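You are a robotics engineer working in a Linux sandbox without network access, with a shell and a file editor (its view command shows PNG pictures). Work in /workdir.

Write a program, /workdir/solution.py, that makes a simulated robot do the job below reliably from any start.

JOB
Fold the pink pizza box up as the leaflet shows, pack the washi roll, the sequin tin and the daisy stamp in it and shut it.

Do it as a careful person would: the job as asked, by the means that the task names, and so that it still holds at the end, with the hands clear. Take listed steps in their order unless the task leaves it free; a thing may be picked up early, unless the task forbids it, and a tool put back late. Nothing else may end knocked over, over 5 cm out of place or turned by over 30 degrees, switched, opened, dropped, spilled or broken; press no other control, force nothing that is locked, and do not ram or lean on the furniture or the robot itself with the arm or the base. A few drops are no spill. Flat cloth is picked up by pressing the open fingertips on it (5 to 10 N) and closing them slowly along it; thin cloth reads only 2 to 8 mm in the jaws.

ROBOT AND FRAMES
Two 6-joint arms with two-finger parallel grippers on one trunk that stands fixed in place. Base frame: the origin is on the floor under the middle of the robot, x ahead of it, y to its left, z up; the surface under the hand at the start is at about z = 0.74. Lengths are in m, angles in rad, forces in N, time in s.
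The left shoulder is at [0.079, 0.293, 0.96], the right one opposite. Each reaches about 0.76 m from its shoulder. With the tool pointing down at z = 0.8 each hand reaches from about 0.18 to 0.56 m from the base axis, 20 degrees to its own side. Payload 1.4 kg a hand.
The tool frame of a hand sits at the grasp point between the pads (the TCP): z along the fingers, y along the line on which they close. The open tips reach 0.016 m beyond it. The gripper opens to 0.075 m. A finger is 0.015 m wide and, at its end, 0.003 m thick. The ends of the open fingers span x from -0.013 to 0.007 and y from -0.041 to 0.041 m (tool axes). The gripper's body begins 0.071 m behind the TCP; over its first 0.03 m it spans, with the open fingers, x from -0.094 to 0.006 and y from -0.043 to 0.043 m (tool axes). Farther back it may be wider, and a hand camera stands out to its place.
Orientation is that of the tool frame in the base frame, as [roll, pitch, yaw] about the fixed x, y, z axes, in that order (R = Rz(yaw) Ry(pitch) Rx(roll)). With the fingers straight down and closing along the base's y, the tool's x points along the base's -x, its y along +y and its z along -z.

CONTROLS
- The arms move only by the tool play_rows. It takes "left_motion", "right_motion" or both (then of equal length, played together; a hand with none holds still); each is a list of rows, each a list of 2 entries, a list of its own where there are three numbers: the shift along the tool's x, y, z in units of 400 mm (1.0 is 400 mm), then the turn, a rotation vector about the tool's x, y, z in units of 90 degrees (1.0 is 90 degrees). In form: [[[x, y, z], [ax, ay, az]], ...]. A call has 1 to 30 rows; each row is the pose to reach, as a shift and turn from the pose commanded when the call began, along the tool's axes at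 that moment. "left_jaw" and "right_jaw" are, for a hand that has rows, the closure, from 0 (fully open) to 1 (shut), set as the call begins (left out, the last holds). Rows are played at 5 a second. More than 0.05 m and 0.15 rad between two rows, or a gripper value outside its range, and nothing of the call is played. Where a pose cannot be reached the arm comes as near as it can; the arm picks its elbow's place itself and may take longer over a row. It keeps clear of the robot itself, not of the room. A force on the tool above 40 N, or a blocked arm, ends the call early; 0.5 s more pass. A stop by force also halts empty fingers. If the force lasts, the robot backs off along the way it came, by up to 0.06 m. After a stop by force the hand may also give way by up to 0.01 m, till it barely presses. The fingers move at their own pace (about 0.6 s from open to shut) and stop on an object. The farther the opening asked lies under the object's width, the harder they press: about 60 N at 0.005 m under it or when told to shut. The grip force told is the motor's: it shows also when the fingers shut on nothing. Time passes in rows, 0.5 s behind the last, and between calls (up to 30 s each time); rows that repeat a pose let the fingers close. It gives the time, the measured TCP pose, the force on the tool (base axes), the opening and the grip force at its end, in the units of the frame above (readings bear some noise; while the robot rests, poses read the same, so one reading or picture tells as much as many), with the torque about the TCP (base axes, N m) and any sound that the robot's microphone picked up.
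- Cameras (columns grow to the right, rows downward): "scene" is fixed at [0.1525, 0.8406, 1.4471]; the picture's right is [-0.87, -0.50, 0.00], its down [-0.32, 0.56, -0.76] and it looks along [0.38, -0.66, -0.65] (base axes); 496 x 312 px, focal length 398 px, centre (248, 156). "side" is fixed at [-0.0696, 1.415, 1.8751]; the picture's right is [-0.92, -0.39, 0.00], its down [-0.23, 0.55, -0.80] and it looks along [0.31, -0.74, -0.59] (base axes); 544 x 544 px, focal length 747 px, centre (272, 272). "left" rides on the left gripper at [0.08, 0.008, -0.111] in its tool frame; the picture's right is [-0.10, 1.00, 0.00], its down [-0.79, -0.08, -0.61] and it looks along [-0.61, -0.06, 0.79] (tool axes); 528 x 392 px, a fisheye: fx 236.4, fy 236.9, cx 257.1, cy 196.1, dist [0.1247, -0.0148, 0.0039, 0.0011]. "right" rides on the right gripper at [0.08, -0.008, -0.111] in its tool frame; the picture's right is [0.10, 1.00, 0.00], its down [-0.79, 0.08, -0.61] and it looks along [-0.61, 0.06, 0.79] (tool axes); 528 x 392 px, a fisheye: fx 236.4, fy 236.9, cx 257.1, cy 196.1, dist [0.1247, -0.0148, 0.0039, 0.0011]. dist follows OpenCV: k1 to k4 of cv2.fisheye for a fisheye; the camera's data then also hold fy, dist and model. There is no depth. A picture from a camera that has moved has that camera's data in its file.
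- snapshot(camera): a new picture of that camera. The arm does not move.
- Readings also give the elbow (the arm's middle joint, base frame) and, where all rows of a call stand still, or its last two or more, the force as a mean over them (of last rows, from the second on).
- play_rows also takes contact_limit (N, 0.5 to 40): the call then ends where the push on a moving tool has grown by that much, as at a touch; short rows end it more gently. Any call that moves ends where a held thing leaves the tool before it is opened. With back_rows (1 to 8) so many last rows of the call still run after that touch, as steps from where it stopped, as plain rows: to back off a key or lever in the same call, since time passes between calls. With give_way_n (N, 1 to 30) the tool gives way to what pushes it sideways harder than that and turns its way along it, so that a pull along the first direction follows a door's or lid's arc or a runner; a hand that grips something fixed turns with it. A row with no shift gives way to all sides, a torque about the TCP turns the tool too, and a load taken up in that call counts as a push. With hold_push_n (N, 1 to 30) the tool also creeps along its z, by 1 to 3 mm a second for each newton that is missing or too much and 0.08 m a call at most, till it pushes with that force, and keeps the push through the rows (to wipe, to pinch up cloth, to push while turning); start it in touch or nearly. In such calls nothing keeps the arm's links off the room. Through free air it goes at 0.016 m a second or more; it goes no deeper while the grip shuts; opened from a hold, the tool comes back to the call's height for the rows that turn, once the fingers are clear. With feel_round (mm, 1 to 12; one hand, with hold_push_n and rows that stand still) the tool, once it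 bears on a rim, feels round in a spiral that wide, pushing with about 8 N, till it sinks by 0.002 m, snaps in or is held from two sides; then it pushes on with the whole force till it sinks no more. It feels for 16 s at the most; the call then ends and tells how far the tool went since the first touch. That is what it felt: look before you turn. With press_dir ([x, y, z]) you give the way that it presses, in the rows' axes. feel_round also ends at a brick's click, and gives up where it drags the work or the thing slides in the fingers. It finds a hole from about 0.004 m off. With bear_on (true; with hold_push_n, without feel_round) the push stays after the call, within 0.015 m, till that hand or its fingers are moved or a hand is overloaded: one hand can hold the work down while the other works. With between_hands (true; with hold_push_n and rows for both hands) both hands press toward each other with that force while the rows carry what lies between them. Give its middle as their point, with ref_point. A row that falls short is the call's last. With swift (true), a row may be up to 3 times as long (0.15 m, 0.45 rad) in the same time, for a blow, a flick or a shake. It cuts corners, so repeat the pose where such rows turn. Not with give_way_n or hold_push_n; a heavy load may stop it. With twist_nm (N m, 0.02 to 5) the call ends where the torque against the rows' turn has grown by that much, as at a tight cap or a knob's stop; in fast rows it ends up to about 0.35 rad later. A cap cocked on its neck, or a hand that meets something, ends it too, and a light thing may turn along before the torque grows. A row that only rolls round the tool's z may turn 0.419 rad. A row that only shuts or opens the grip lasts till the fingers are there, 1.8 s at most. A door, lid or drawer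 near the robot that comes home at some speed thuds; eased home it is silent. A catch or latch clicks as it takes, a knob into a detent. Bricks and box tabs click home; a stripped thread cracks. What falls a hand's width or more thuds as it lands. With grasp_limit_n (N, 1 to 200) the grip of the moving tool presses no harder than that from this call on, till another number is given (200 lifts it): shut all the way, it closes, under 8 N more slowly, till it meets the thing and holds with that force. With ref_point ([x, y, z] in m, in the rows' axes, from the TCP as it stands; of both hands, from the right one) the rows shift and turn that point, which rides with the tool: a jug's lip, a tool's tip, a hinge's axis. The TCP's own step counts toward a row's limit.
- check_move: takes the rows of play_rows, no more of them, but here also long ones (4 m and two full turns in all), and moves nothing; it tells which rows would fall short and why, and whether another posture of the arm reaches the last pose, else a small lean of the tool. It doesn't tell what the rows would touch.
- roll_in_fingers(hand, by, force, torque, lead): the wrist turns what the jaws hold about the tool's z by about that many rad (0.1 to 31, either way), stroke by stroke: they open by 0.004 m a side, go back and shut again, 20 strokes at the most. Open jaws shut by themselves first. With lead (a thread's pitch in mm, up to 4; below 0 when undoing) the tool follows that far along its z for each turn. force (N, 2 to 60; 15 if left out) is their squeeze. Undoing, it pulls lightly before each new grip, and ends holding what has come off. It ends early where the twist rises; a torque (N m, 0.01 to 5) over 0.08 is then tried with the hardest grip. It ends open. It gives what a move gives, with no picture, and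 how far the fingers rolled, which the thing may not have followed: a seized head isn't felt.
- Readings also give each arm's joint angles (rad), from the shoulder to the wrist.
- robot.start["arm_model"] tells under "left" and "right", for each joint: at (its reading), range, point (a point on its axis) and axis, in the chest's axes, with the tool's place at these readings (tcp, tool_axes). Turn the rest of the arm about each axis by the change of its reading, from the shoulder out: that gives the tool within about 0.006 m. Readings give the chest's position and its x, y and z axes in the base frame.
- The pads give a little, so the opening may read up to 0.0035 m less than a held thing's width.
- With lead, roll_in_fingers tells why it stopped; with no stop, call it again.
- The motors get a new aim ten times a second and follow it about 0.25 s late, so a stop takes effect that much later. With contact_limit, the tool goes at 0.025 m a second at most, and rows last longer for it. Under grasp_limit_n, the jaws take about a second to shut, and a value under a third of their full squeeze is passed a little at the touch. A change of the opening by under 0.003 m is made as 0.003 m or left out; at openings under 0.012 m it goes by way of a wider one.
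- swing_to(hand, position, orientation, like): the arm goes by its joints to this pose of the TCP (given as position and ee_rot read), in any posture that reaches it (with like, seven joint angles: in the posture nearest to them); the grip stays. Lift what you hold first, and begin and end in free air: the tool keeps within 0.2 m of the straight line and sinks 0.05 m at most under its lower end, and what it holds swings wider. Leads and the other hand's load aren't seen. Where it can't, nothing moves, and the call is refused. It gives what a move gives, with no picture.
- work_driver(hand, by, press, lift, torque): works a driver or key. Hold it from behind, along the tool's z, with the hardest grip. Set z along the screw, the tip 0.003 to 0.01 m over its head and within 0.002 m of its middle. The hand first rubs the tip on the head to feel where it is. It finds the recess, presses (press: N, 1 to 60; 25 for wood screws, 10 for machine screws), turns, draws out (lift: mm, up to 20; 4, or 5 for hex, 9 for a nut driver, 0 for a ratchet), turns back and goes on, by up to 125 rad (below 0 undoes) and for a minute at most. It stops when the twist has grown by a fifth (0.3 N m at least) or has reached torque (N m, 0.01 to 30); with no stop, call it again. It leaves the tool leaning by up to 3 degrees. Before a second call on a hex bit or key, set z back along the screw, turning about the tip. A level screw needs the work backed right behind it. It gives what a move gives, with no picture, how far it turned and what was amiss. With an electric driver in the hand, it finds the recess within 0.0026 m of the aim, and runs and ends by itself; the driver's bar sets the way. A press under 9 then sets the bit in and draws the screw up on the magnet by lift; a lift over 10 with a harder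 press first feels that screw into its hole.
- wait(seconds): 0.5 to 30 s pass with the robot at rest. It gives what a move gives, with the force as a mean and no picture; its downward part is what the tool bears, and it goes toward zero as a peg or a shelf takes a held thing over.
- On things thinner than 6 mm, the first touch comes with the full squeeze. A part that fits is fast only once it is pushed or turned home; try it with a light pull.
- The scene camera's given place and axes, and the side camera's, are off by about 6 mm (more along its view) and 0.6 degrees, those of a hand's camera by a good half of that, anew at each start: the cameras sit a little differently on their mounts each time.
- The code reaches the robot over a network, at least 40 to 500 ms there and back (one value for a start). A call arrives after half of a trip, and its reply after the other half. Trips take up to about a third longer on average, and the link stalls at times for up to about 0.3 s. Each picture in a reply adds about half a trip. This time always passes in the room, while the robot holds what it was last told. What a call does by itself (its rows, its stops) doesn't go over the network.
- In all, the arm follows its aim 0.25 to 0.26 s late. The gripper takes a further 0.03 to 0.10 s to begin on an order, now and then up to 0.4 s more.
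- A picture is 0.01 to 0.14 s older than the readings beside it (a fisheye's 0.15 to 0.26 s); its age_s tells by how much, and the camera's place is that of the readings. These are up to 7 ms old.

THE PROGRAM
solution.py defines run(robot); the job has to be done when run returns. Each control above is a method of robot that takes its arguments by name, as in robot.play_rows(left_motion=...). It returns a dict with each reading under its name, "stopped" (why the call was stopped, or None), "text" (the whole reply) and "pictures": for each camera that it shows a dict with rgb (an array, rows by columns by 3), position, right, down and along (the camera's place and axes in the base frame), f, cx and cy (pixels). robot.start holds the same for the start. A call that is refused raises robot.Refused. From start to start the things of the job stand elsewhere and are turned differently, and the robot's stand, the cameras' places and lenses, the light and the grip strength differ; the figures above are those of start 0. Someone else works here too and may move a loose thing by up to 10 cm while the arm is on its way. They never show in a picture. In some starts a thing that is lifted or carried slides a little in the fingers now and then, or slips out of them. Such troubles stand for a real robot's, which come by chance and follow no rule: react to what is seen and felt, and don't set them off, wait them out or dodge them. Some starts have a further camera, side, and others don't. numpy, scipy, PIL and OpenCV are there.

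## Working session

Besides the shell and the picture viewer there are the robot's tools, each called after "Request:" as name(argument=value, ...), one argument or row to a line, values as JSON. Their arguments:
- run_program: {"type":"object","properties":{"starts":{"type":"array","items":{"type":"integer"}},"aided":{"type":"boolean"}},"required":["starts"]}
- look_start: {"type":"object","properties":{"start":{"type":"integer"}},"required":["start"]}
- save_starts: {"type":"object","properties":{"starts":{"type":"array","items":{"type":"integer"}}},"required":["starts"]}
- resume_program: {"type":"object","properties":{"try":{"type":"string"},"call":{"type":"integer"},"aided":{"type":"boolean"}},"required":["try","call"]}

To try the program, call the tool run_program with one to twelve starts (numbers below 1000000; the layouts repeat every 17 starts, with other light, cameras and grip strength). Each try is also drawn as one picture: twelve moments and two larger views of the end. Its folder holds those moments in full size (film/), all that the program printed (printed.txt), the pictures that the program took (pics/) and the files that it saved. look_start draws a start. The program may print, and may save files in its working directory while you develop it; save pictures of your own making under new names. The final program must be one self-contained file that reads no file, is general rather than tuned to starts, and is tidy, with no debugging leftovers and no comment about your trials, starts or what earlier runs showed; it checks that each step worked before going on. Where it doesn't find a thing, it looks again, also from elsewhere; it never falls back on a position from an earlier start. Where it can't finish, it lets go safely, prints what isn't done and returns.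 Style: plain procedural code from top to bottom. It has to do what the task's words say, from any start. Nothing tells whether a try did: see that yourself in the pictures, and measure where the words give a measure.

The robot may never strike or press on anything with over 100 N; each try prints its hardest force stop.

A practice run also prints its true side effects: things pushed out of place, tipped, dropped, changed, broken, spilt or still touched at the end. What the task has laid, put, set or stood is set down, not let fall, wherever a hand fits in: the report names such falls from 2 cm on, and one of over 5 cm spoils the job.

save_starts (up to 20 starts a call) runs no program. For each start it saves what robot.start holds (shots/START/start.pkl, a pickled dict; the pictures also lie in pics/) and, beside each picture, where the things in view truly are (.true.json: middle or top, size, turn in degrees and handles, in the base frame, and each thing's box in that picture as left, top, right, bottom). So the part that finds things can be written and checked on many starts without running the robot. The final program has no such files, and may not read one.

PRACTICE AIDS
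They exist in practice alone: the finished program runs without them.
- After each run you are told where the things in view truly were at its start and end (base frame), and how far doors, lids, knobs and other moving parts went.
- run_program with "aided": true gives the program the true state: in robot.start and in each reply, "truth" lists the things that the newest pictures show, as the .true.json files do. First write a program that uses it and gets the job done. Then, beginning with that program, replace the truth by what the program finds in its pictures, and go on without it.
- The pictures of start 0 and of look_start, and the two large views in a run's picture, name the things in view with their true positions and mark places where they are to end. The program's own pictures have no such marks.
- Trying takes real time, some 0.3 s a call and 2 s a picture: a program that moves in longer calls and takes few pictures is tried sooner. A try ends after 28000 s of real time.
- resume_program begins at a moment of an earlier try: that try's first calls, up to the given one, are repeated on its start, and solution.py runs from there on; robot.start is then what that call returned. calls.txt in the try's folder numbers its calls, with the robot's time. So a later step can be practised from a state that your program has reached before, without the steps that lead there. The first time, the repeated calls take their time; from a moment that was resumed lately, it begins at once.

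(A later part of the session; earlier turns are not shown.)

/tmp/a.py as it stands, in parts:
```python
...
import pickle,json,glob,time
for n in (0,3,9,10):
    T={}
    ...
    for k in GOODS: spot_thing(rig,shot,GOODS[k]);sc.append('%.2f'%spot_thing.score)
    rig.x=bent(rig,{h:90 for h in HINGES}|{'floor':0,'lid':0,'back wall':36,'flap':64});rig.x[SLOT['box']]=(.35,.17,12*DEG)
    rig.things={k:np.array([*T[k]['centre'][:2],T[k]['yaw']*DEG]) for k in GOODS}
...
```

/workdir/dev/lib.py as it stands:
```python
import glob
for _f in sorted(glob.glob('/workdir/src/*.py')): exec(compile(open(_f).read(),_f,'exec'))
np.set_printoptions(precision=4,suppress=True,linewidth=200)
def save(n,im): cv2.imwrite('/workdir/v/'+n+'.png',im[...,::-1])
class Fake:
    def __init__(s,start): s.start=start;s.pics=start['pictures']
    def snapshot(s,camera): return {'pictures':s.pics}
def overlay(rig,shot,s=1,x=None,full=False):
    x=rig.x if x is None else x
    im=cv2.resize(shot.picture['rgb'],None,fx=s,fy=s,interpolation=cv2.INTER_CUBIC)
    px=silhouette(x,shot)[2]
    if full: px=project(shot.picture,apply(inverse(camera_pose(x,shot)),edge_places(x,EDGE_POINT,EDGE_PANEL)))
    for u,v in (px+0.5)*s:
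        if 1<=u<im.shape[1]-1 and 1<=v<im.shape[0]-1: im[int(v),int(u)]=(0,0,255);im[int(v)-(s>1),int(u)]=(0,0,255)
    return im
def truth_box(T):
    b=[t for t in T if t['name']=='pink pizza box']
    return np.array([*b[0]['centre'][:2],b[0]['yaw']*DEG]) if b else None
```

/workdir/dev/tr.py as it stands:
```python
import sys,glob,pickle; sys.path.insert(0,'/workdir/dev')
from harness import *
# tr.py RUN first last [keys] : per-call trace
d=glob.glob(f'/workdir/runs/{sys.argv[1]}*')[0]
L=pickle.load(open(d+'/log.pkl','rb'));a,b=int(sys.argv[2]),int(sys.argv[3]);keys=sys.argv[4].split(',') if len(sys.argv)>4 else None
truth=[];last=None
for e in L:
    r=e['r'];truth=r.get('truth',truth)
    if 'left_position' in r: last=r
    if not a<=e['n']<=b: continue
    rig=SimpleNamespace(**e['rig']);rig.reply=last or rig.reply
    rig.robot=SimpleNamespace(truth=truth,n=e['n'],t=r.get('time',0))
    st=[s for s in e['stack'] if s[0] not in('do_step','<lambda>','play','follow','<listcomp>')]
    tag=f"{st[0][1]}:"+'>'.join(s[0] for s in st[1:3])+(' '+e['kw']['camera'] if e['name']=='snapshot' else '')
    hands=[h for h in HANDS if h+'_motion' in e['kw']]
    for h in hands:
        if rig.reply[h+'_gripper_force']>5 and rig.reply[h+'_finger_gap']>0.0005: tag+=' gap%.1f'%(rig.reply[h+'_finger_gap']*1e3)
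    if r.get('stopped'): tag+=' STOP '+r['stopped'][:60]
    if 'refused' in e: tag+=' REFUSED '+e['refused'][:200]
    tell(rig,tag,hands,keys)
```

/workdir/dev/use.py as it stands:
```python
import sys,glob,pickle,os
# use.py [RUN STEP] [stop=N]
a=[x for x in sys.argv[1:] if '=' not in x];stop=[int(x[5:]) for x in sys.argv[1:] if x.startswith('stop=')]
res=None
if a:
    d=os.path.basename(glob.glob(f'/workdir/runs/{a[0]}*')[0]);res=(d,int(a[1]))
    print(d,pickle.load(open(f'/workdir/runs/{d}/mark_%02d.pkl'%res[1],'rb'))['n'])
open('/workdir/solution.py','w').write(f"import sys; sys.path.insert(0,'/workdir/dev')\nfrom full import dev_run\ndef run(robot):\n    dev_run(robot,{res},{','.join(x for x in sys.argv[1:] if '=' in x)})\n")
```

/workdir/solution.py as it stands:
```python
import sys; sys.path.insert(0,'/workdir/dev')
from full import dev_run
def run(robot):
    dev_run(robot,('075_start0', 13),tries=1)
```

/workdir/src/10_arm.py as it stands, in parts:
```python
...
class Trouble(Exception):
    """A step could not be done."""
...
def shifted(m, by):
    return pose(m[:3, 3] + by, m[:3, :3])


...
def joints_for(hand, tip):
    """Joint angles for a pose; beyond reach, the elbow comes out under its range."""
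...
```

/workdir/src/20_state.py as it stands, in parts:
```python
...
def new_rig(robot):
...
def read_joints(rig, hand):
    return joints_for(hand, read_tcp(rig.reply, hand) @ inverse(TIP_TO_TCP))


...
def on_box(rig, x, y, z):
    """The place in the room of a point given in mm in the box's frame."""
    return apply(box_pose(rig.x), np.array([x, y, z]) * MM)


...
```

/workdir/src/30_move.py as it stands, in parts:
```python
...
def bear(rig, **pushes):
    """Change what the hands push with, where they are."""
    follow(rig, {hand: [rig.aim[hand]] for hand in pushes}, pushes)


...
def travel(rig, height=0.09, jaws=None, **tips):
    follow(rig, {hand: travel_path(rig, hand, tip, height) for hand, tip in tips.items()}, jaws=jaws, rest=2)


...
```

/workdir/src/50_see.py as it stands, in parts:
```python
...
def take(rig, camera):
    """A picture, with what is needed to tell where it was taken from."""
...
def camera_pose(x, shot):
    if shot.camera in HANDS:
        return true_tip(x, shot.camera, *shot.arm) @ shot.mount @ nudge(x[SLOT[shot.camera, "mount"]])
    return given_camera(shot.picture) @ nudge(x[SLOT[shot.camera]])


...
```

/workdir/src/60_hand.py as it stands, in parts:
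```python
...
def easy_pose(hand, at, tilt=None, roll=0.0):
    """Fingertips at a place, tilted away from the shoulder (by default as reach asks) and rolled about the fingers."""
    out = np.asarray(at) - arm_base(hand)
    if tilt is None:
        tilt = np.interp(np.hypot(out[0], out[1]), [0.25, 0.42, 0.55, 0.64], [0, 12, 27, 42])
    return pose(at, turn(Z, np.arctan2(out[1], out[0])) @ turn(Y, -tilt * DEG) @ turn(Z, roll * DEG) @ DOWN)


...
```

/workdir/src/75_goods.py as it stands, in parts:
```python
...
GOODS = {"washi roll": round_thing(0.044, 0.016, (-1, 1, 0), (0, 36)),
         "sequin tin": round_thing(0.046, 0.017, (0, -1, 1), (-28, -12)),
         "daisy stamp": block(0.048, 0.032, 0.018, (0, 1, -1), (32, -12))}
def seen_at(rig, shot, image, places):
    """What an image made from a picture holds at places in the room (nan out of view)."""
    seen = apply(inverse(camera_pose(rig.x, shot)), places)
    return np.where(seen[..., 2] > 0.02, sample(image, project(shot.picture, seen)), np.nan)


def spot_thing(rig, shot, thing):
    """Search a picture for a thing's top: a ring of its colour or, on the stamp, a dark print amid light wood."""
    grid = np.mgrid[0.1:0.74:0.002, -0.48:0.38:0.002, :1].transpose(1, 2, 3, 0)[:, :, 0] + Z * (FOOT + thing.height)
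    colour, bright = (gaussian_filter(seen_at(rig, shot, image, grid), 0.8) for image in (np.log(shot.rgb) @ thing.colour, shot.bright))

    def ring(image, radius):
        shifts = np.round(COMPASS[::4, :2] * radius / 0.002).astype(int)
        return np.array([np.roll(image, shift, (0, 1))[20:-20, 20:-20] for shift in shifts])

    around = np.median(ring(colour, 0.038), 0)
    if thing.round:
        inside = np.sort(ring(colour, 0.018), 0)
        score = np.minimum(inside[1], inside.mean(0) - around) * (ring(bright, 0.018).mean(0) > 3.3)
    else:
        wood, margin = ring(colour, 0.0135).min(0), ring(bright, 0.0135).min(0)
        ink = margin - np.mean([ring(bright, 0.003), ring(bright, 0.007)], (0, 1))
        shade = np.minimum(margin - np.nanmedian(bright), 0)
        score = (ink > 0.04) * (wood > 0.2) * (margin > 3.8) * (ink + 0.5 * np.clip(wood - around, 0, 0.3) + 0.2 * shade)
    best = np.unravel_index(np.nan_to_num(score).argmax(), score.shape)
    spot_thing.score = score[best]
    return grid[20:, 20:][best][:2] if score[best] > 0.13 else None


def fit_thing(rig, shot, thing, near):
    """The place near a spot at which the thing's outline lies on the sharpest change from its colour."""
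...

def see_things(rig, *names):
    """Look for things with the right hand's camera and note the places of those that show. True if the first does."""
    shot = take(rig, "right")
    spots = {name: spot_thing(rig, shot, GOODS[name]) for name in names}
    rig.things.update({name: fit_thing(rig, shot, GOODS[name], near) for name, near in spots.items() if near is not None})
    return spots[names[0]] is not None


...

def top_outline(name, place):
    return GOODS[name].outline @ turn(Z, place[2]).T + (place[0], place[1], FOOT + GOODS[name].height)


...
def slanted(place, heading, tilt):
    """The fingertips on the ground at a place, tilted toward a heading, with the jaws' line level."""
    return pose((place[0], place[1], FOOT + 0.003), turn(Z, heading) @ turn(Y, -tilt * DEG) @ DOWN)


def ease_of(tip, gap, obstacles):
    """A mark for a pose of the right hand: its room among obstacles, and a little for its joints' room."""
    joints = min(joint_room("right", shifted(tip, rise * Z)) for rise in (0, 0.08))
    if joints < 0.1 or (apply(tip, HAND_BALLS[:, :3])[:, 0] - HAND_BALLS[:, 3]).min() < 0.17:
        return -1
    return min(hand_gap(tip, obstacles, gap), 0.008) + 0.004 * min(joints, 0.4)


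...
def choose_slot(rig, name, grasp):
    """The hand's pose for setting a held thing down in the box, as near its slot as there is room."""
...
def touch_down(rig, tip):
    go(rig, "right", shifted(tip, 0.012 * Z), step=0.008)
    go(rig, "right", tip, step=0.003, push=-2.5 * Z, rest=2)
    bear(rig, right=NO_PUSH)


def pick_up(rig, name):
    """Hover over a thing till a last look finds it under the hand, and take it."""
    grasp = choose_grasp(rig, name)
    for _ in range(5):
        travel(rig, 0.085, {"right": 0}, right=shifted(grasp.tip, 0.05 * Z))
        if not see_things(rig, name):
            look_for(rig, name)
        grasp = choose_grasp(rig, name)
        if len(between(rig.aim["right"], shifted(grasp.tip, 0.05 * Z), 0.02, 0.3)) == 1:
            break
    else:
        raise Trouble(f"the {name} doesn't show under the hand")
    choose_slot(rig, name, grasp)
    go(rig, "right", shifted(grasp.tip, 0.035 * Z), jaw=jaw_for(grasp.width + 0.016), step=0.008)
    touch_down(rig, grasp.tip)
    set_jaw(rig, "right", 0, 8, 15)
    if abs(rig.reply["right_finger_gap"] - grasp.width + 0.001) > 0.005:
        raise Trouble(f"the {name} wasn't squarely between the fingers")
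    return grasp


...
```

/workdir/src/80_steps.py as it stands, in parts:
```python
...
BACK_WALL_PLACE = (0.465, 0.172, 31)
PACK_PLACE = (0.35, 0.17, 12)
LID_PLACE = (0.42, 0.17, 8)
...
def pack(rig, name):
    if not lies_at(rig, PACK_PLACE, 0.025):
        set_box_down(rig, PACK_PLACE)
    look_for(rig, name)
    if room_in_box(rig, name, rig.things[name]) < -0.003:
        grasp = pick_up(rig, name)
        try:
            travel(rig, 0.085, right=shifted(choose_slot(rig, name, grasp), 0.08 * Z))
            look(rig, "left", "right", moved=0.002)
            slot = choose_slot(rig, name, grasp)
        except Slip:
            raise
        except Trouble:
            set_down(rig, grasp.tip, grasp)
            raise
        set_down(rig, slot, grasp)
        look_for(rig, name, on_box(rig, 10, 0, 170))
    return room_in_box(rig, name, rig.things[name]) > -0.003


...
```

```bash
cd /workdir && cat runs/076_start0/trace.txt | cut -c1-260; python3 dev/tr.py 076 368 442 wa,se,da | cut -c1-210 | sed 's/box 35.,17.,1. est[-+0-9]*//'
```

```text
[389 1034s] #14 pack the washi roll: Ls=89 Rs=89 Lfe=90 Lbe=88 Rbe=84 fw=89 top=88 in=91 bw=34 Rw=90 flap=64 box 352,176,12 est+3-7-1 wa(-1,35,11 e+2-6) se(-2,-318,12 e-7-10) da(-61,-270,13 e-4-9)
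      fits l85r67 l85r57
[411 1086s] #15 pack the sequin tin: Rs=89 Lfe=90 Lbe=88 Rbe=84 top=88 bw=34 lid=3 Lw=89 Rw=90 flap=64 box 352,176,11 est+3-7+0 wa(-1,35,11 e+1-2) se(-31,-8,11 e+1-3) da(-53,-271,13 e+0-7)
      fits l85r58
Tried to pack the daisy stamp, but the daisy stamp doesn't show under the hand.
[441 1156s] #16 pack the daisy stamp: Ls=89 Rs=89 Lfe=90 Lbe=88 Rbe=84 bw=34 lid=3 Lw=89 Rw=90 flap=64 box 352,176,11 est+3-7+0 wa(-1,35,11 e+1-4) se(-31,-8,11 e+2-5) da(-53,-271,13 e+1-7)
      fits 
[368 0s] 267:set_box_down>look left  
[369 0s] 267:set_box_down>look right  
[370 993s] 268:look_for>travel   |r at -89,-319,220.7 err -1.1,-0.5,0.7 F [4 1 1]
[371 0s] 268:look_for>see_things right  
[372 999s] 270:pick_up>travel   wa(16,-391,12 e-3-10) se(-6,-319,12 e-3-8) da(-64,-272,13 e-1-7) |r at 13,-393,54.6 err -2.5,-1.0,-1.9 F [1 0 2]
[373 0s] 270:pick_up>see_things right   wa(16,-391,12 e-3-10) se(-6,-319,12 e-3-8) da(-64,-272,13 e-1-7)
[374 1001s] 270:pick_up>go   wa(16,-391,12 e-2-10) se(-6,-319,12 e-3-8) da(-64,-272,13 e-1-7) |r at 13,-393,40.1 err -3.3,-0.9,-1.4 F [ 0 -1  1]
[375 1002s] 270:pick_up>touch_down   wa(16,-391,12 e-2-10) se(-6,-319,12 e-3-8) da(-64,-272,13 e-1-7) |r at 14,-394,16.9 err -3.1,-1.2,-1.6 F [0 0 2]
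[376 1004s] 270:pick_up>touch_down   wa(16,-391,12 e-2-10) se(-6,-319,12 e-3-8) da(-64,-272,13 e-1-7) |r at 9,-394,8.5 err -7.2,-1.2,2.0 F [-3  0 10]
[377 1006s] 270:pick_up>touch_down   wa(20,-391,12 e-6-11) se(-3,-318,12 e-6-9) da(-61,-272,13 e-4-7) |r at 13,-394,8.6 err -3.6,-1.2,2.1 F [-3  0  5]
[378 1009s] 270:pick_up>set_jaw gap41.8   wa(22,-392,12 e-8-10) se(-2,-318,12 e-7-10) da(-61,-270,13 e-4-9) |r at 17,-394,8.4 err -0.2,-1.9,1.9 F [-3  0  5]
[379 1015s] 272:travel gap41.4   wa(-16,36,69 tilt4) se(-2,-318,12 e-7-10) da(-61,-270,13 e-4-9) |r at -15,29,65.9 err -15.1,-6.8,-20.6 F [-2 -2  1]
[380 0s] 273:look>take left   wa(-16,36,69 tilt4) se(-2,-318,12 e-7-10) da(-61,-270,13 e-4-9)
[381 0s] 273:look>take right   wa(-16,36,69 tilt4) se(-2,-318,12 e-7-10) da(-61,-270,13 e-4-9)
[382 1021s] 280:set_down>travel gap41.4   wa(-3,33,65 tilt2) se(-2,-318,12 e-7-10) da(-61,-270,13 e-4-9) |r at -6,28,62.0 err -6.0,-4.3,-14.5 F [4 3 1]
[383 1023s] 280:set_down>touch_down gap41.4   wa(1,37,20 tilt1) se(-2,-318,12 e-7-10) da(-61,-270,13 e-4-9) |r at -3,31,16.8 err -3.0,-1.1,-1.7 F [1 0 2]
[384 1025s] 280:set_down>touch_down gap41.4   wa(-1,35,11) se(-2,-318,12 e-7-10) da(-61,-270,13 e-4-9) |r at -5,29,7.5 err -4.6,-2.8,1.0 F [2 2 9]
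[385 1026s] 280:set_down>touch_down gap41.4   wa(-1,35,11) se(3,-317,12 e-7-10) da(-56,-271,13 e-4-9) |r at -5,29,7.0 err -4.6,-3.0,0.5 F [ 0 -1  5]
[386 1028s] 280:set_down>set_jaw   wa(-1,35,11) se(3,-317,12 e-7-10) da(-56,-271,13 e-4-9) |r at -2,32,7.4 err -2.0,-0.1,0.9 F [0 1 2]
[387 1031s] 280:set_down>go   wa(-1,35,11) se(-2,-318,12 e-7-10) da(-61,-270,13 e-4-9) |r at -2,31,81.7 err -2.1,-0.7,-4.8 F [-1 -1 -3]
[388 1034s] 281:look_for>travel   wa(-1,35,11) se(-2,-318,12 e-7-10) da(-61,-270,13 e-4-9) |r at 9,-1,167.1 err -1.0,-1.3,-2.9 F [4 5 1]
[389 0s] 281:look_for>see_things right   wa(-1,35,11) se(-2,-318,12 e-7-10) da(-61,-270,13 e-4-9)
[390 1039s] 268:look_for>travel   wa(-1,35,11 e+2-6) se(-2,-318,12 e-7-10) da(-61,-270,13 e-4-9) |r at -91,-321,219.8 err -2.5,-2.5,-0.2 F [3 1 0]
[391 0s] 268:look_for>see_things right   wa(-1,35,11 e+2-6) se(-2,-318,12 e-7-10) da(-61,-270,13 e-4-9)
[392 1044s] 270:pick_up>travel   wa(-1,35,11 e+1-5) se(-2,-318,12 e-2-8) da(-61,-270,13 e+0-7) |r at -6,-318,55.0 err -3.3,-0.7,-1.5 F [0 1 1]
[393 0s] 270:pick_up>see_things right   wa(-1,35,11 e+1-5) se(-2,-318,12 e-2-8) da(-61,-270,13 e+0-7)
[394 1046s] 270:pick_up>go   wa(-1,35,11 e+1-5) se(-2,-318,12 e-2-8) da(-61,-270,13 e+0-7) |r at -5,-318,40.1 err -2.4,-0.9,-1.4 F [0 1 1]
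[395 1048s] 270:pick_up>touch_down   wa(-1,35,11 e+1-5) se(-2,-318,12 e-2-8) da(-61,-270,13 e+0-7) |r at -5,-318,16.2 err -2.9,-1.0,-2.3 F [0 0 3]
[396 1050s] 270:pick_up>touch_down   wa(-1,35,11 e+1-5) se(-2,-318,12 e-2-8) da(-61,-270,13 e+0-7) |r at -10,-319,8.3 err -7.2,-1.8,1.8 F [-2  0  9]
[397 1051s] 270:pick_up>touch_down   wa(-1,35,11 e+1-5) se(2,-316,12 e-6-10) da(-58,-271,13 e-3-7) |r at -6,-319,8.0 err -3.4,-1.3,1.5 F [-4  0  6]
[398 1055s] 270:pick_up>set_jaw gap44.6   wa(-1,35,11 e+1-5) se(2,-314,12 e-5-12) da(-57,-270,13 e-3-8) |r at -4,-318,8.2 err -1.0,-1.1,1.7 F [-4  0  5]
[399 1060s] 272:travel gap44.6   wa(-1,35,11 e+1-5) se(-29,-6,89 tilt1) da(-57,-270,13 e-3-8) |r at -28,-13,85.0 err -4.4,-1.2,-1.5 F [-6 -5 -1]
[400 0s] 273:look>take left   wa(-1,35,11 e+1-5) se(-30,-6,89 tilt1) da(-57,-270,13 e-3-8)
[401 0s] 273:look>take right   wa(-1,35,11 e+1-5) se(-30,-6,89 tilt1) da(-57,-270,13 e-3-8)
[402 1066s] 280:set_down>travel gap44.6   wa(-1,35,11 e+1-5) se(-29,-5,78 tilt1) da(-57,-270,13 e-3-8) |r at -28,-12,74.1 err -3.8,0.5,-2.4 F [0 0 2]
[403 1068s] 280:set_down>touch_down gap44.6   wa(-1,35,11 e+1-5) se(-29,-5,21) da(-57,-270,13 e-3-8) |r at -29,-12,17.4 err -5.0,-0.2,-1.1 F [1 0 2]
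[404 1070s] 280:set_down>touch_down gap44.6   wa(-1,35,11 e+1-5) se(-31,-8,12) da(-53,-271,13 e-3-8) |r at -31,-14,7.6 err -7.0,-2.0,1.1 F [-1 -2  7]
[405 1072s] 280:set_down>touch_down gap44.6   wa(-1,35,11 e+1-5) se(-31,-8,12) da(-53,-271,13 e-3-8) |r at -31,-14,7.1 err -7.4,-1.8,0.6 F [-6 -6  4]
[406 1074s] 280:set_down>set_jaw   wa(-1,35,11 e+1-5) se(-31,-8,11) da(-53,-271,13 e-3-8) |r at -32,-13,7.2 err -7.6,-1.4,0.7 F [-4 -4  3]
[407 1077s] 280:set_down>go   wa(-1,35,11 e+1-5) se(-31,-8,11) da(-53,-271,13 e-3-8) |r at -30,-13,83.1 err -5.6,-0.8,-3.4 F [ 0  1 -3]
[408 1081s] 281:look_for>travel   wa(-1,35,11 e+1-5) se(-31,-8,11) da(-53,-271,13 e-3-8) |r at 9,1,167.1 err -0.8,0.6,-2.9 F [ 2  2 -2]
[409 0s] 281:look_for>see_things right   wa(-1,35,11 e+1-5) se(-31,-8,11) da(-53,-271,13 e-3-8)
[410 1086s] 281:look_for>travel   wa(-1,35,11 e+3-5) se(-31,-8,11) da(-53,-271,13 e-3-8) |r at -90,-323,221.6 err -2.1,-4.4,1.6 F [2 1 1]
[411 0s] 281:look_for>see_things right   wa(-1,35,11 e+3-5) se(-31,-8,11) da(-53,-271,13 e-3-8)
[412 1089s] 268:look_for>travel   wa(-1,35,11 e+1-2) se(-31,-8,11 e+1-3) da(-53,-271,13 e+0-7) |r at -90,-323,221.6 err -2.2,-4.6,1.6 F [3 1 1]
[413 0s] 268:look_for>see_things right   wa(-1,35,11 e+1-2) se(-31,-8,11 e+1-3) da(-53,-271,13 e+0-7)
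[414 1094s] 270:pick_up>travel   wa(-1,35,11 e+1-2) se(-31,-8,11 e+1-3) da(-53,-271,13 e+0-7) |r at -59,-271,53.5 err -2.6,-0.7,-3.0 F [-1 -1  2]
[415 0s] 270:pick_up>see_things right   wa(-1,35,11 e+1-2) se(-31,-8,11 e+1-3) da(-53,-271,13 e+0-7)
[416 1099s] 270:pick_up>look_for   wa(-1,35,11 e+1-2) se(-31,-8,11 e+1-3) da(-53,-271,13 e+0-7) |r at -90,-320,217.8 err -2.4,-1.4,-2.2 F [-6 -1 -2]
[417 0s] 270:pick_up>look_for right   wa(-1,35,11 e+1-2) se(-31,-8,11 e+1-3) da(-53,-271,13 e+0-7)
[418 1105s] 270:pick_up>travel   wa(-1,35,11 e+2-4) se(-31,-8,11 e+2-4) da(-53,-271,13 e+1-7) |r at -59,-273,53.4 err -3.5,-1.8,-3.1 F [-1 -1  2]
[419 0s] 270:pick_up>see_things right   wa(-1,35,11 e+2-4) se(-31,-8,11 e+2-4) da(-53,-271,13 e+1-7)
[420 1109s] 270:pick_up>look_for   wa(-1,35,11 e+2-4) se(-31,-8,11 e+2-4) da(-53,-271,13 e+1-7) |r at -91,-320,219.5 err -3.0,-2.0,-0.5 F [-4 -2 -2]
[421 0s] 270:pick_up>look_for right   wa(-1,35,11 e+2-4) se(-31,-8,11 e+2-4) da(-53,-271,13 e+1-7)
[422 1115s] 270:pick_up>travel   wa(-1,35,11 e+1-4) se(-31,-8,11 e+2-5) da(-53,-271,13 e+0-8) |r at -60,-271,53.6 err -3.5,-0.2,-2.9 F [0 0 2]
[423 0s] 270:pick_up>see_things right   wa(-1,35,11 e+1-4) se(-31,-8,11 e+2-5) da(-53,-271,13 e+0-8)
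[424 1119s] 270:pick_up>look_for   wa(-1,35,11 e+1-4) se(-31,-8,11 e+2-5) da(-53,-271,13 e+0-8) |r at -90,-320,219.1 err -1.9,-1.6,-0.9 F [-5 -1 -2]
[425 0s] 270:pick_up>look_for right   wa(-1,35,11 e+1-4) se(-31,-8,11 e+2-5) da(-53,-271,13 e+0-8)
[426 1125s] 270:pick_up>travel   wa(-1,35,11 e+2-6) se(-31,-8,11 e+2-5) da(-53,-271,13 e+1-7) |r at -59,-272,53.7 err -3.0,-1.0,-2.8 F [1 0 1]
[427 0s] 270:pick_up>see_things right   wa(-1,35,11 e+2-6) se(-31,-8,11 e+2-5) da(-53,-271,13 e+1-7)
[428 1129s] 270:pick_up>look_for   wa(-1,35,11 e+2-6) se(-31,-8,11 e+2-5) da(-53,-271,13 e+1-7) |r at -91,-320,217.8 err -3.2,-1.4,-2.2 F [-4 -1 -2]
[429 0s] 270:pick_up>look_for right   wa(-1,35,11 e+2-6) se(-31,-8,11 e+2-5) da(-53,-271,13 e+1-7)
[430 1135s] 270:pick_up>travel   wa(-1,35,11 e+3-6) se(-31,-8,11 e+2-5) da(-53,-271,13 e+1-8) |r at -60,-273,54.4 err -4.0,-1.4,-2.1 F [-1 -1  2]
[431 0s] 270:pick_up>see_things right   wa(-1,35,11 e+3-6) se(-31,-8,11 e+2-5) da(-53,-271,13 e+1-8)
[432 1139s] 270:pick_up>look_for   wa(-1,35,11 e+3-6) se(-31,-8,11 e+2-5) da(-53,-271,13 e+1-8) |r at -92,-319,219.2 err -4.0,-0.9,-0.8 F [-5 -1 -3]
[433 0s] 270:pick_up>look_for right   wa(-1,35,11 e+3-6) se(-31,-8,11 e+2-5) da(-53,-271,13 e+1-8)
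[434 1142s] 31:set_jaw   wa(-1,35,11 e+1-4) se(-31,-8,11 e+2-5) da(-53,-271,13 e+1-7) |l at 45,208,259.4 err -1.0,0.2,-0.4 F [-3 -1 -2]
[435 1144s] 34:go   wa(-1,35,11 e+1-4) se(-31,-8,11 e+2-5) da(-53,-271,13 e+1-7) |l at 69,210,294.8 err -0.9,0.2,-3.5 F [-6  0 -4]
[436 1146s] 31:set_jaw   wa(-1,35,11 e+1-4) se(-31,-8,11 e+2-5) da(-53,-271,13 e+1-7) |r at -91,-320,219.6 err 0.2,-0.6,0.1 F [-2  0  0]
[437 1148s] 34:go   wa(-1,35,11 e+1-4) se(-31,-8,11 e+2-5) da(-53,-271,13 e+1-7) |r at -95,-321,257.7 err -1.1,-0.9,-1.7 F [-5 -1 -2]
[438 1149s] 37:go   wa(-1,35,11 e+1-4) se(-31,-8,11 e+2-5) da(-53,-271,13 e+1-7) |l at 120,247,328.1 err -1.1,0.5,-4.3 F [-5 -1 -6]
[439 1152s] 39:travel   wa(-1,35,11 e+1-4) se(-31,-8,11 e+2-5) da(-53,-271,13 e+1-7) |l at -1,285,186.1 err -0.9,-1.2,-3.9 F [2 0 1]
[440 1153s] 37:go   wa(-1,35,11 e+1-4) se(-31,-8,11 e+2-5) da(-53,-271,13 e+1-7) |r at -88,-346,291.6 err 0.4,0.5,3.2 F [ 0  1 -2]
[441 1156s] 39:travel   wa(-1,35,11 e+1-4) se(-31,-8,11 e+2-5) da(-53,-271,13 e+1-7) |r at -125,-353,188.1 err -0.2,-1.1,-1.9 F [-1  0  1]
[442 1157s] 31:set_jaw   wa(-1,35,11 e+1-4) se(-31,-8,11 e+2-5) da(-53,-271,13 e+1-7) |l at -2,285,184.9 err -0.3,0.1,-0.9 F [ 1 -1  3]
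```

```bash
cd /workdir && cat > /tmp/b.py <<'E'
import sys,glob,pickle; sys.path.insert(0,'/workdir/dev')
from harness import *
L={e['n']:e for e in pickle.load(open('/workdir/runs/076_start0/log.pkl','rb'))}
for n in (379,382,383):
    rig=SimpleNamespace(**L[n]['rig']);rig.reply=L[n]['r']
    print(n,joints_for('right',rig.aim['right']),read_joints(rig,'right'),L[n]['r']['right_joint angles'],[k for k in L[n]['r'] if 'reach' in k], len(L[n]['kw']['right_motion']))
ims=[]
for n in (415,409,373,400):
    ims.append(L[n]['r']['pictures'][L[n]['kw']['camera']]['rgb'])
save('a',np.vstack([np.hstack(ims[:2]),np.hstack(ims[2:])]))
E
python3 /tmp/b.py
```

```text
379 [ 0.9966  1.2369  0.4519  1.0883  1.2377 -0.7084] [ 1.0185  1.3146  0.3485  1.1631  1.2292 -0.6475] [1.019, 1.318, 0.0, 0.342, 1.166, 1.229, -0.648] [] 22
382 [ 1.0095  1.0835  0.8008  0.8198  1.3458 -0.4451] [ 1.0228  1.12    0.7636  0.8342  1.34   -0.3775] [1.023, 1.117, 0.0, 0.768, 0.831, 1.342, -0.375] [] 8
383 [ 1.0095  1.1443  0.9153  0.6444  1.3458 -0.4451] [ 1.0254  1.1658  0.86    0.6732  1.3454 -0.3725] [1.025, 1.166, 0.0, 0.86, 0.672, 1.346, -0.374] [] 9
```

View /workdir/v/a.png

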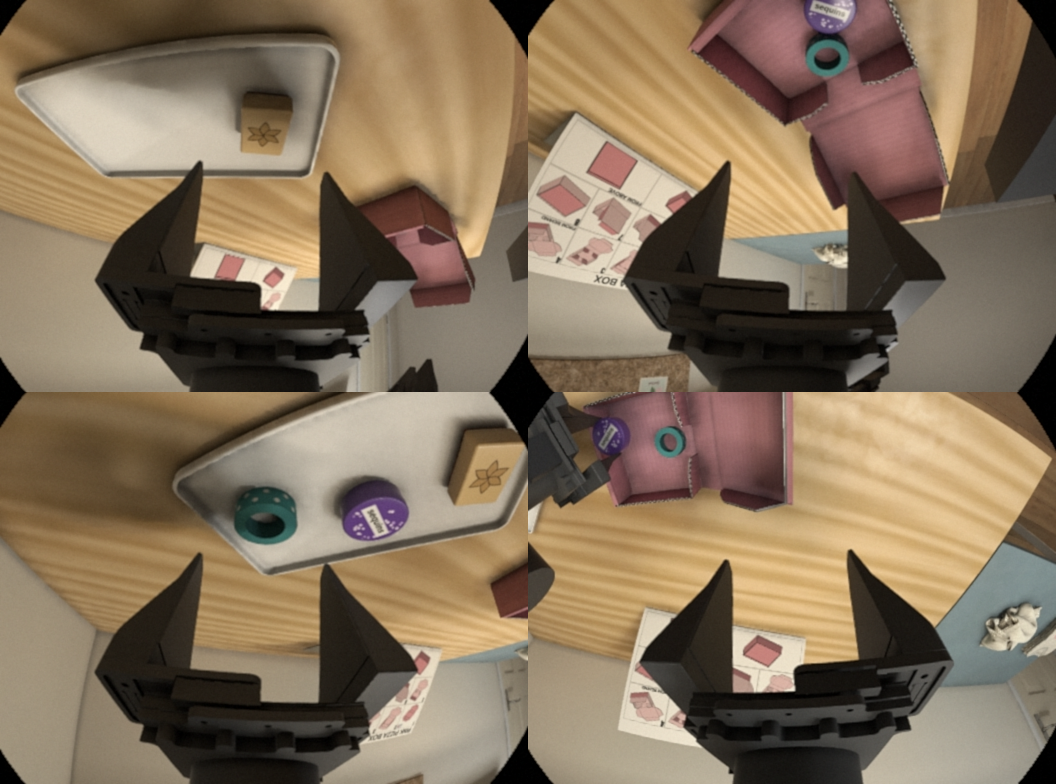

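```bash
cd /workdir && python3 - <<'E'
p='src/75_goods.py';s=open(p).read()
s=s.replace('''ring(colour, 0.0135).min(0), ring(bright, 0.0135).min(0)''','''ring(colour, 0.013).min(0), np.sort(ring(bright, 0.014), 0)[2]''')
s=s.replace('''(ink + 0.5 * np.clip(wood - around, 0, 0.3) + 0.2 * shade)''','''(np.minimum(ink, 0.2) + np.clip(wood - around, 0, 0.2) + 0.2 * shade)''')
a=s.index('def see_things');b=s.index('def top_outline')
s=s[:a]+'''def see_things(rig, cameras, names):
    """Note the places of things that show in new pictures, each from the camera most nearly over it. Gives their names."""
    shots, seen = [take(rig, camera) for camera in cameras], []
    for name in names:
        sightings = [(np.linalg.norm(near - camera_pose(rig.x, shot)[:2, 3]), near, shot)
                     for shot in shots if (near := spot_thing(rig, shot, GOODS[name])) is not None]
        if sightings:
            _, near, shot = min(sightings, key=lambda sighting: sighting[0])
            rig.things[name] = fit_thing(rig, shot, GOODS[name], near)
            seen.append(name)
    return seen


def look_for(rig, name):
    """Look for a thing with the left camera over the box and the right one at several places over the table."""
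    for at in (0.33, -0.16, 0.96), (0.44, -0.28, 0.92), (0.42, -0.02, 0.92), (0.3, -0.33, 0.94), (0.33, 0.06, 0.89):
        travel(rig, 0.12, {"left": 0, "right": 0}, left=easy_pose("left", (0.31, 0.29, 1.0), 0), right=easy_pose("right", at, 8))
        if name in see_things(rig, HANDS, GOODS):
            return
    raise Trouble(f"the {name} is nowhere to be seen")


'''+s[b:]
s=s.replace("if not see_things(rig, name):",'if not see_things(rig, ["right"], [name]):')
s=s.replace('''    go(rig, "right", tip, step=0.003, push=-2.5 * Z, rest=2)
    bear(rig, right=NO_PUSH)
''','''    go(rig, "right", tip, step=0.003, rest=2)
''')
s=s.replace("if joints < 0.1 or","if joints < 0.15 or")
s=s.replace("FOOT + 0.003), turn","FOOT + 0.0035), turn")
open(p,'w').write(s)
p='src/80_steps.py';s=open(p).read()
s=s.replace("PACK_PLACE = (0.35, 0.17, 12)","PACK_PLACE = (0.345, 0.15, 12)")
s=s.replace("look_for(rig, name, on_box(rig, 10, 0, 170))","look_for(rig, name)")
s=s.replace("travel(rig, 0.085, right=shifted(choose_slot(rig, name, grasp), 0.08 * Z))","travel(rig, right=shifted(choose_slot(rig, name, grasp), 0.083 * Z))")
open(p,'w').write(s)
E
cat > /tmp/b.py <<'E'
import sys,glob,pickle; sys.path.insert(0,'/workdir/dev')
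from harness import *
L={e['n']:e for e in pickle.load(open('/workdir/runs/076_start0/log.pkl','rb'))}
for n in (371,373,393,400,409,411,415,419):
    rig=SimpleNamespace(**L[n]['rig']);rig.robot=SimpleNamespace(snapshot=lambda camera:L[n]['r'])
    T={t['name']:t for t in L[n]['r']['truth']}
    shot=take(rig,L[n]['kw']['camera']);out=[]
    for k in GOODS:
        p=spot_thing(rig,shot,GOODS[k]);s='%.2f '%spot_thing.score
        if p is not None and k in T:
            p=fit_thing(rig,shot,GOODS[k],p);s+='%+4.0f %+4.0f'%tuple((p[:2]-T[k]['centre'][:2])*1e3)+(' y%+.0f'%((p[2]/DEG-T[k]['yaw']+90)%180-90) if 'st' in k else '')
        out.append(s.ljust(16))
    print(n,*out)
E
python3 /tmp/b.py; sed -i 's/for n in (0,3,9,10)/for n in range(17)/; s/(.35,.17,12/(.345,.15,12/' /tmp/a.py; python3 /tmp/a.py
```

```text
371 0.49   -3  -10   0.33   -3   -8   0.35   -1   -7 y-1
373 0.57   -2  -10   0.40   -1   -9   0.19 +160 -155 y-83
393 nan              0.36   -2   -8   0.40   -1   -9 y-1
400 0.49   +3   -7   0.40  +15  -54   0.20 +191 +386 y-75
409 0.50   +3   -5   0.00             0.20 +204 +420 y+3
411 0.40   +1   -2   0.29   +1   -3   0.37   +0   -7 y-0
415 nan              0.01             0.32   +1   -6 y+1
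419 nan              0.01             0.33   +1   -6 y-4
 0 0.39 0.32 0.40 h  14 t28 w44 j0.91 >   0, 36 h 90 c12 | h  10 t28 w46 j0.87 > -24,-12 h105 c 7 | h  39 t28 w32 j0.67 >  32,-16 h-15 c 8 1s
 1 0.53 0.02 0.37 h  29 t28 w44 j0.63 >   0, 36 h 90 c12 | h  20 t28 w46 j0.86 > -24,-12 h105 c 7 | h  76 t28 w32 j0.67 >  32,-16 h-15 c 8 1s
 2 0.38 0.30 0.35 h  12 t28 w44 j0.86 >   0, 36 h 90 c12 | h  11 t28 w46 j0.73 > -24,-12 h105 c 7 | h -60 t28 w32 j0.72 >  32,-16 h-15 c 9 1s
 3 0.49 0.38 0.40 h  19 t28 w44 j0.35 >   0, 36 h 90 c12 | h  12 t28 w46 j0.50 > -24,-12 h105 c 7 | h   0 t28 w32 j0.42 >  32,-16 h-15 c 8 1s
 4 0.46 0.32 0.40 h  47 t28 w44 j0.64 >   0, 36 h 90 c12 | h  35 t28 w46 j0.74 > -24,-12 h105 c 7 | h  69 t28 w32 j0.82 >  32,-12 h-15 c 7 0s
 5 0.48 0.33 0.20 h  13 t28 w44 j0.84 >   0, 36 h 90 c12 | h   4 t28 w46 j0.79 > -24,-12 h105 c 7 | h  34 t28 w32 j0.54 >  32,-16 h-15 c 8 1s
 6 0.46 0.31 0.40 h  -0 t28 w44 j0.60 >   0, 36 h 90 c12 | h   7 t28 w46 j0.89 > -24,-12 h105 c 7 | h -42 t28 w32 j0.76 >  32,-16 h-15 c 8 1s
 7 0.45 0.29 0.40 h  26 t28 w44 j0.83 >   0, 36 h 90 c12 | h  36 t28 w46 j0.63 > -24,-12 h105 c 7 | h  78 t28 w32 j0.43 >  32,-16 h-15 c 9 1s
 8 0.44 0.38 0.38 h   9 t28 w44 j0.38 >   0, 36 h 90 c12 | h  18 t28 w46 j0.63 > -24,-12 h105 c 7 | h -26 t28 w32 j0.92 >  32,-16 h-15 c 8 1s
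 9 nan 0.35 0.37 h  81 t28 w44 j0.30 >   0, 36 h 90 c12 | h  40 t28 w46 j0.34 > -24,-12 h105 c 7 | h -61 t28 w32 j0.51 >  32,-16 h-15 c 8 1s
10 0.42 0.26 0.31 h  26 t28 w44 j0.88 >   0, 36 h 90 c12 | h  24 t28 w46 j0.78 > -24,-12 h105 c 7 | h  21 t28 w48 j0.55 >  36, -8 h-15 c 9 1s
11 0.46 0.30 0.40 h  38 t28 w44 j0.79 >   0, 36 h 90 c12 | h  32 t28 w46 j0.87 > -24,-12 h105 c 7 | h  60 t28 w32 j0.82 >  32,-12 h-15 c 7 1s
12 nan 0.32 0.40 h  25 t28 w44 j0.48 >   0, 36 h 90 c12 | h  32 t28 w46 j0.61 > -24,-12 h105 c 7 | h  67 t28 w32 j0.76 >  32,-16 h-15 c 8 1s
13 0.45 0.36 0.39 h  15 t28 w44 j0.66 >   0, 36 h 90 c12 | h  13 t28 w46 j0.87 > -24,-12 h105 c 7 | h -57 t28 w32 j0.87 >  32,-16 h-15 c 9 1s
14 0.47 0.32 0.40 h  22 t28 w44 j0.39 >   0, 36 h 90 c12 | h  27 t28 w46 j0.64 > -24,-12 h105 c 7 | h  91 t28 w32 j0.71 >  32,-12 h-15 c 7 0s
15 0.42 0.34 0.40 h  29 t28 w44 j0.82 >   0, 36 h 90 c12 | h  20 t28 w46 j0.75 > -24,-12 h105 c 7 | h  55 t28 w32 j0.47 >  32,-16 h-15 c 8 1s
16 0.41 0.45 0.22 h  28 t28 w44 j0.76 >   0, 36 h 90 c12 | h  20 t28 w46 j0.87 > -24,-12 h105 c 7 | h   1 t28 w32 j0.83 >  32,-16 h-15 c 9 1s
```

```bash
cd /workdir && cat > /tmp/b.py <<'E'
import sys,glob,pickle; sys.path.insert(0,'/workdir/dev')
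from harness import *
L={e['n']:e for e in pickle.load(open('/workdir/runs/076_start0/log.pkl','rb'))}
cases=[]
for n in (373,400,409,371,415):
    rig=SimpleNamespace(**L[n]['rig']);rig.robot=SimpleNamespace(snapshot=lambda camera:L[n]['r'])
    cases.append((rig,take(rig,L[n]['kw']['camera'])))
for n in (5,16):
    rig=new_rig(Fake(pickle.load(open(f'/workdir/shots/{n}/start.pkl','rb'))));cases.append((rig,take(rig,'right')))
ims=[]
for rig,shot in cases:
    p=spot_thing(rig,shot,GOODS['daisy stamp'])
    g=np.mgrid[-.06:.06:.0008,-.06:.06:.0008,:1].transpose(1,2,3,0)[:,:,0]+(*p,FOOT+.018)
    ims.append(np.nan_to_num(np.stack([seen_at(rig,shot,shot.rgb[...,c],g) for c in range(3)],-1)).clip(0,255).astype(np.uint8))
    print(p,camera_pose(rig.x,shot)[:3,3])
save('a',np.hstack(ims))
E
python3 /tmp/b.py
```

```text
[ 0.498 -0.254] [ 0.3241 -0.2536  0.8677]
[0.542 0.296] [0.2753 0.3652 1.1204]
[0.566 0.316] [0.3035 0.0594 0.9776]
[ 0.346 -0.112] [ 0.2589 -0.2102  1.0783]
[ 0.35  -0.108] [ 0.2607 -0.1973  0.8663]
[ 0.436 -0.102] [ 0.2571 -0.2119  1.0621]
[ 0.554 -0.214] [ 0.2285 -0.1315  1.1102]
```

View /workdir/v/a.png

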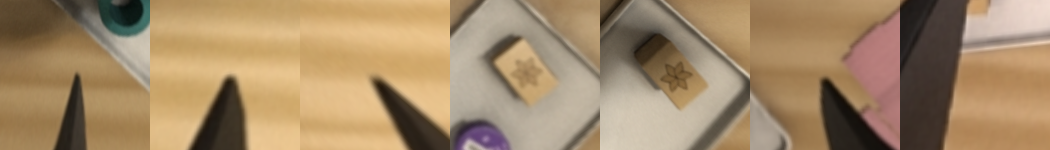

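```bash
cd /workdir && python3 - <<'E'
p='src/75_goods.py';s=open(p).read()
old=s[s.index('        wood, margin'):s.index('    best = np.unravel')]
new='''        wood, border = ring(colour, 0.013).min(0), np.sort(ring(bright, 0.014), 0)
        ink = border[2] - np.mean([ring(bright, 0.003), ring(bright, 0.007)], (0, 1))
        shade = np.minimum(border[2] - np.nanmedian(bright), 0)
        printed = (ink > 0.04) & (ink < 0.45) & (wood > 0.2) & (border[0] > np.maximum(border[4] - 0.4, 3.8))
        score = printed * (np.minimum(ink, 0.2) + np.clip(wood - around, 0, 0.2) + 0.2 * shade)
'''
s=s.replace(old,new)
open(p,'w').write(s)
E
cat > /tmp/c.py <<'E'
import sys,glob,pickle; sys.path.insert(0,'/workdir/dev')
from harness import *
out=[]
for run in sys.argv[1:]:
  for e in pickle.load(open(glob.glob(f'/workdir/runs/{run}*')[0]+'/log.pkl','rb')):
    if e['name']!='snapshot' or e['kw']['camera'] not in HANDS: continue
    rig=SimpleNamespace(**e['rig']);rig.robot=SimpleNamespace(snapshot=lambda camera:e['r'])
    T={t['name']:t for t in e['r']['truth']}
    shot=take(rig,e['kw']['camera'])
    for k in GOODS:
        p=spot_thing(rig,shot,GOODS[k])
        if p is not None:
            ok=k in T and np.linalg.norm(p-T[k]['centre'][:2])<.03
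            out.append((k,ok,round(float(spot_thing.score),2),run,e['n']))
for k in GOODS:
    print(k,'true',sorted(o[2] for o in out if o[0]==k and o[1])[:8],'false',[o[2:] for o in out if o[0]==k and not o[1]])
E
python3 /tmp/c.py 076 070_start2; python3 dev/use.py 075_start0 13 tries=1
```

```text
washi roll true [0.14, 0.32, 0.33, 0.36, 0.39, 0.39, 0.39, 0.4] false [(0.53, '076', 380), (0.51, '076', 381)]
sequin tin true [0.28, 0.29, 0.3, 0.3, 0.3, 0.3, 0.3, 0.31] false [(0.4, '076', 400), (0.5, '076', 401), (0.38, '070_start2', 22), (0.36, '070_start2', 24)]
daisy stamp true [0.24, 0.24, 0.3, 0.32, 0.33, 0.33, 0.34, 0.34] false [(0.14, '076', 369), (0.14, '076', 373), (0.16, '076', 381), (0.2, '076', 401), (0.18, '070_start2', 7), (0.18, '070_start2', 8), (0.25, '070_start2', 10), (0.25, '070_start2', 12), (0.15, '070_start2', 14), (0.22, '070_start2', 20), (0.16, '070_start2', 67), (0.25, '070_start2', 77), (0.22, '070_start2', 78), (0.13, '070_start2', 89), (0.22, '070_start2', 100), (0.15, '070_start2', 130), (0.22, '070_start2', 154), (0.17, '070_start2', 161), (0.2, '070_start2', 182), (0.26, '070_start2', 189), (0.17, '070_start2', 210), (0.15, '070_start2', 221), (0.19, '070_start2', 274), (0.14, '070_start2', 275), (0.18, '070_start2', 292), (0.14, '070_start2', 311), (0.22, '070_start2', 329), (0.29, '070_start2', 340), (0.13, '070_start2', 341), (0.22, '070_start2', 371), (0.16, '070_start2', 378), (0.26, '070_start2', 395), (0.25, '070_start2', 411), (0.19, '070_start2', 434), (0.13, '070_start2', 488)]
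075_start0 362
```

Request:
resume_program(
  try="075_start0",
  call=362,
  aided=true,
)

```text
start 0: the program ran to its end; ended at 1055 s after 38 calls; force stops 0; side effects: none; picture: runs/077_start0/film.png
truly, at the start (base frame, m): pink pizza box middle [0.422, 0.224, 0.741], turned -38.0 degrees; washi roll middle [0.449, -0.203, 0.752], turned 47.0 degrees; pink pizza box inside top [0.423, 0.225, 0.743], turned -38.0 degrees; sequin tin middle [0.412, -0.137, 0.752], turned 59.0 degrees; daisy stamp middle [0.346, -0.103, 0.753], turned 39.0 degrees; pink pizza box front wall middle [0.364, 0.151, 0.741], turned to -0.0 degrees (shut 90.0, open 0.0); pink pizza box wall top middle [0.347, 0.129, 0.741], turned to -0.0 degrees (shut 90.0, open 0.0); pink pizza box inner wall middle [0.331, 0.108, 0.741], turned to 0.0 degrees (shut 90.0, open 0.0); pink pizza box left front ear middle [0.284, 0.211, 0.741], turned to -0.0 degrees (shut 90.0, open 0.0); pink pizza box left side middle [0.343, 0.286, 0.741], turned to -0.0 degrees (shut 90.0, open 0.0); pink pizza box right front ear middle [0.442, 0.087, 0.741], turned to -0.0 degrees (shut 90.0, open 0.0); pink pizza box right side middle [0.501, 0.162, 0.741], turned to -0.0 degrees (shut 90.0, open 0.0); goods tray middle [0.404, -0.146, 0.746], turned 47.0 degrees; pink pizza box back wall middle [0.479, 0.298, 0.741], turned to -0.0 degrees (shut 90.0, open 0.0); pink pizza box left back ear middle [0.4, 0.359, 0.741], turned to 0.0 degrees (shut 90.0, open 0.0); pink pizza box right back ear middle [0.558, 0.235, 0.741], turned to 0.0 degrees (shut 90.0, open 0.0)
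truly, at the end (base frame, m): pink pizza box middle [0.346, 0.157, 0.741], turned 12.0 degrees; washi roll middle [0.46, -0.203, 0.752], turned 46.0 degrees; pink pizza box inside top [0.346, 0.159, 0.743], turned 12.0 degrees; sequin tin middle [0.414, -0.132, 0.752], turned 60.0 degrees; daisy stamp middle [0.346, -0.099, 0.753], turned 40.0 degrees; pink pizza box lid flap middle [0.303, 0.361, 0.863], turned to 63.6 degrees (shut 90.0, open 0.0); pink pizza box lid middle [0.313, 0.315, 0.806], turned to 2.7 degrees (shut 90.0, open 0.0); pink pizza box right lid wing middle [0.385, 0.321, 0.822], turned to 90.1 degrees (shut 90.0, open 0.0); pink pizza box left lid wing middle [0.244, 0.291, 0.822], turned to 88.9 degrees (shut 90.0, open 0.0); goods tray middle [0.406, -0.141, 0.746], turned 49.0 degrees; pink pizza box back wall middle [0.328, 0.245, 0.755], turned to 33.7 degrees (shut 90.0, open 0.0); pink pizza box right back ear middle [0.381, 0.235, 0.766], turned to 84.1 degrees (shut 90.0, open 0.0); pink pizza box left back ear middle [0.284, 0.212, 0.766], turned to 87.8 degrees (shut 90.0, open 0.0); pink pizza box wall top middle [0.36, 0.093, 0.79], turned to 88.0 degrees (shut 90.0, open 0.0); pink pizza box front wall middle [0.361, 0.09, 0.766], turned to 89.4 degrees (shut 90.0, open 0.0); pink pizza box inner wall middle [0.359, 0.097, 0.766], turned to 91.2 degrees (shut 90.0, open 0.0)
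truly, parts that move: pink pizza box front wall turns from 90 (shut) to 0 (open) degrees: -0 at the start, -0 to 89.8 on the way, 89.4 at the end; pink pizza box wall top turns from 90 (shut) to 0 (open) degrees: -0 at the start, -0 to 89.1 on the way, 88 at the end; pink pizza box inner wall turns from 90 (shut) to 0 (open) degrees: 0 at the start, 0 to 91.5 on the way, 91.2 at the end; pink pizza box left front ear turns from 90 (shut) to 0 (open) degrees: -0 at the start, -0 to 89.6 on the way, 89.6 at the end; pink pizza box left side turns from 90 (shut) to 0 (open) degrees: -0 at the start, -0 to 89.2 on the way, 89.2 at the end; pink pizza box right front ear turns from 90 (shut) to 0 (open) degrees: -0 at the start, -0 to -0 on the way, -0 at the end; pink pizza box right side turns from 90 (shut) to 0 (open) degrees: -0 at the start, -0 to 89.2 on the way, 89.2 at the end; pink pizza box back wall turns from 90 (shut) to 0 (open) degrees: -0 at the start, -0 to 36.3 on the way, 33.7 at the end
FAILED pack the washi roll | retries: 1
```

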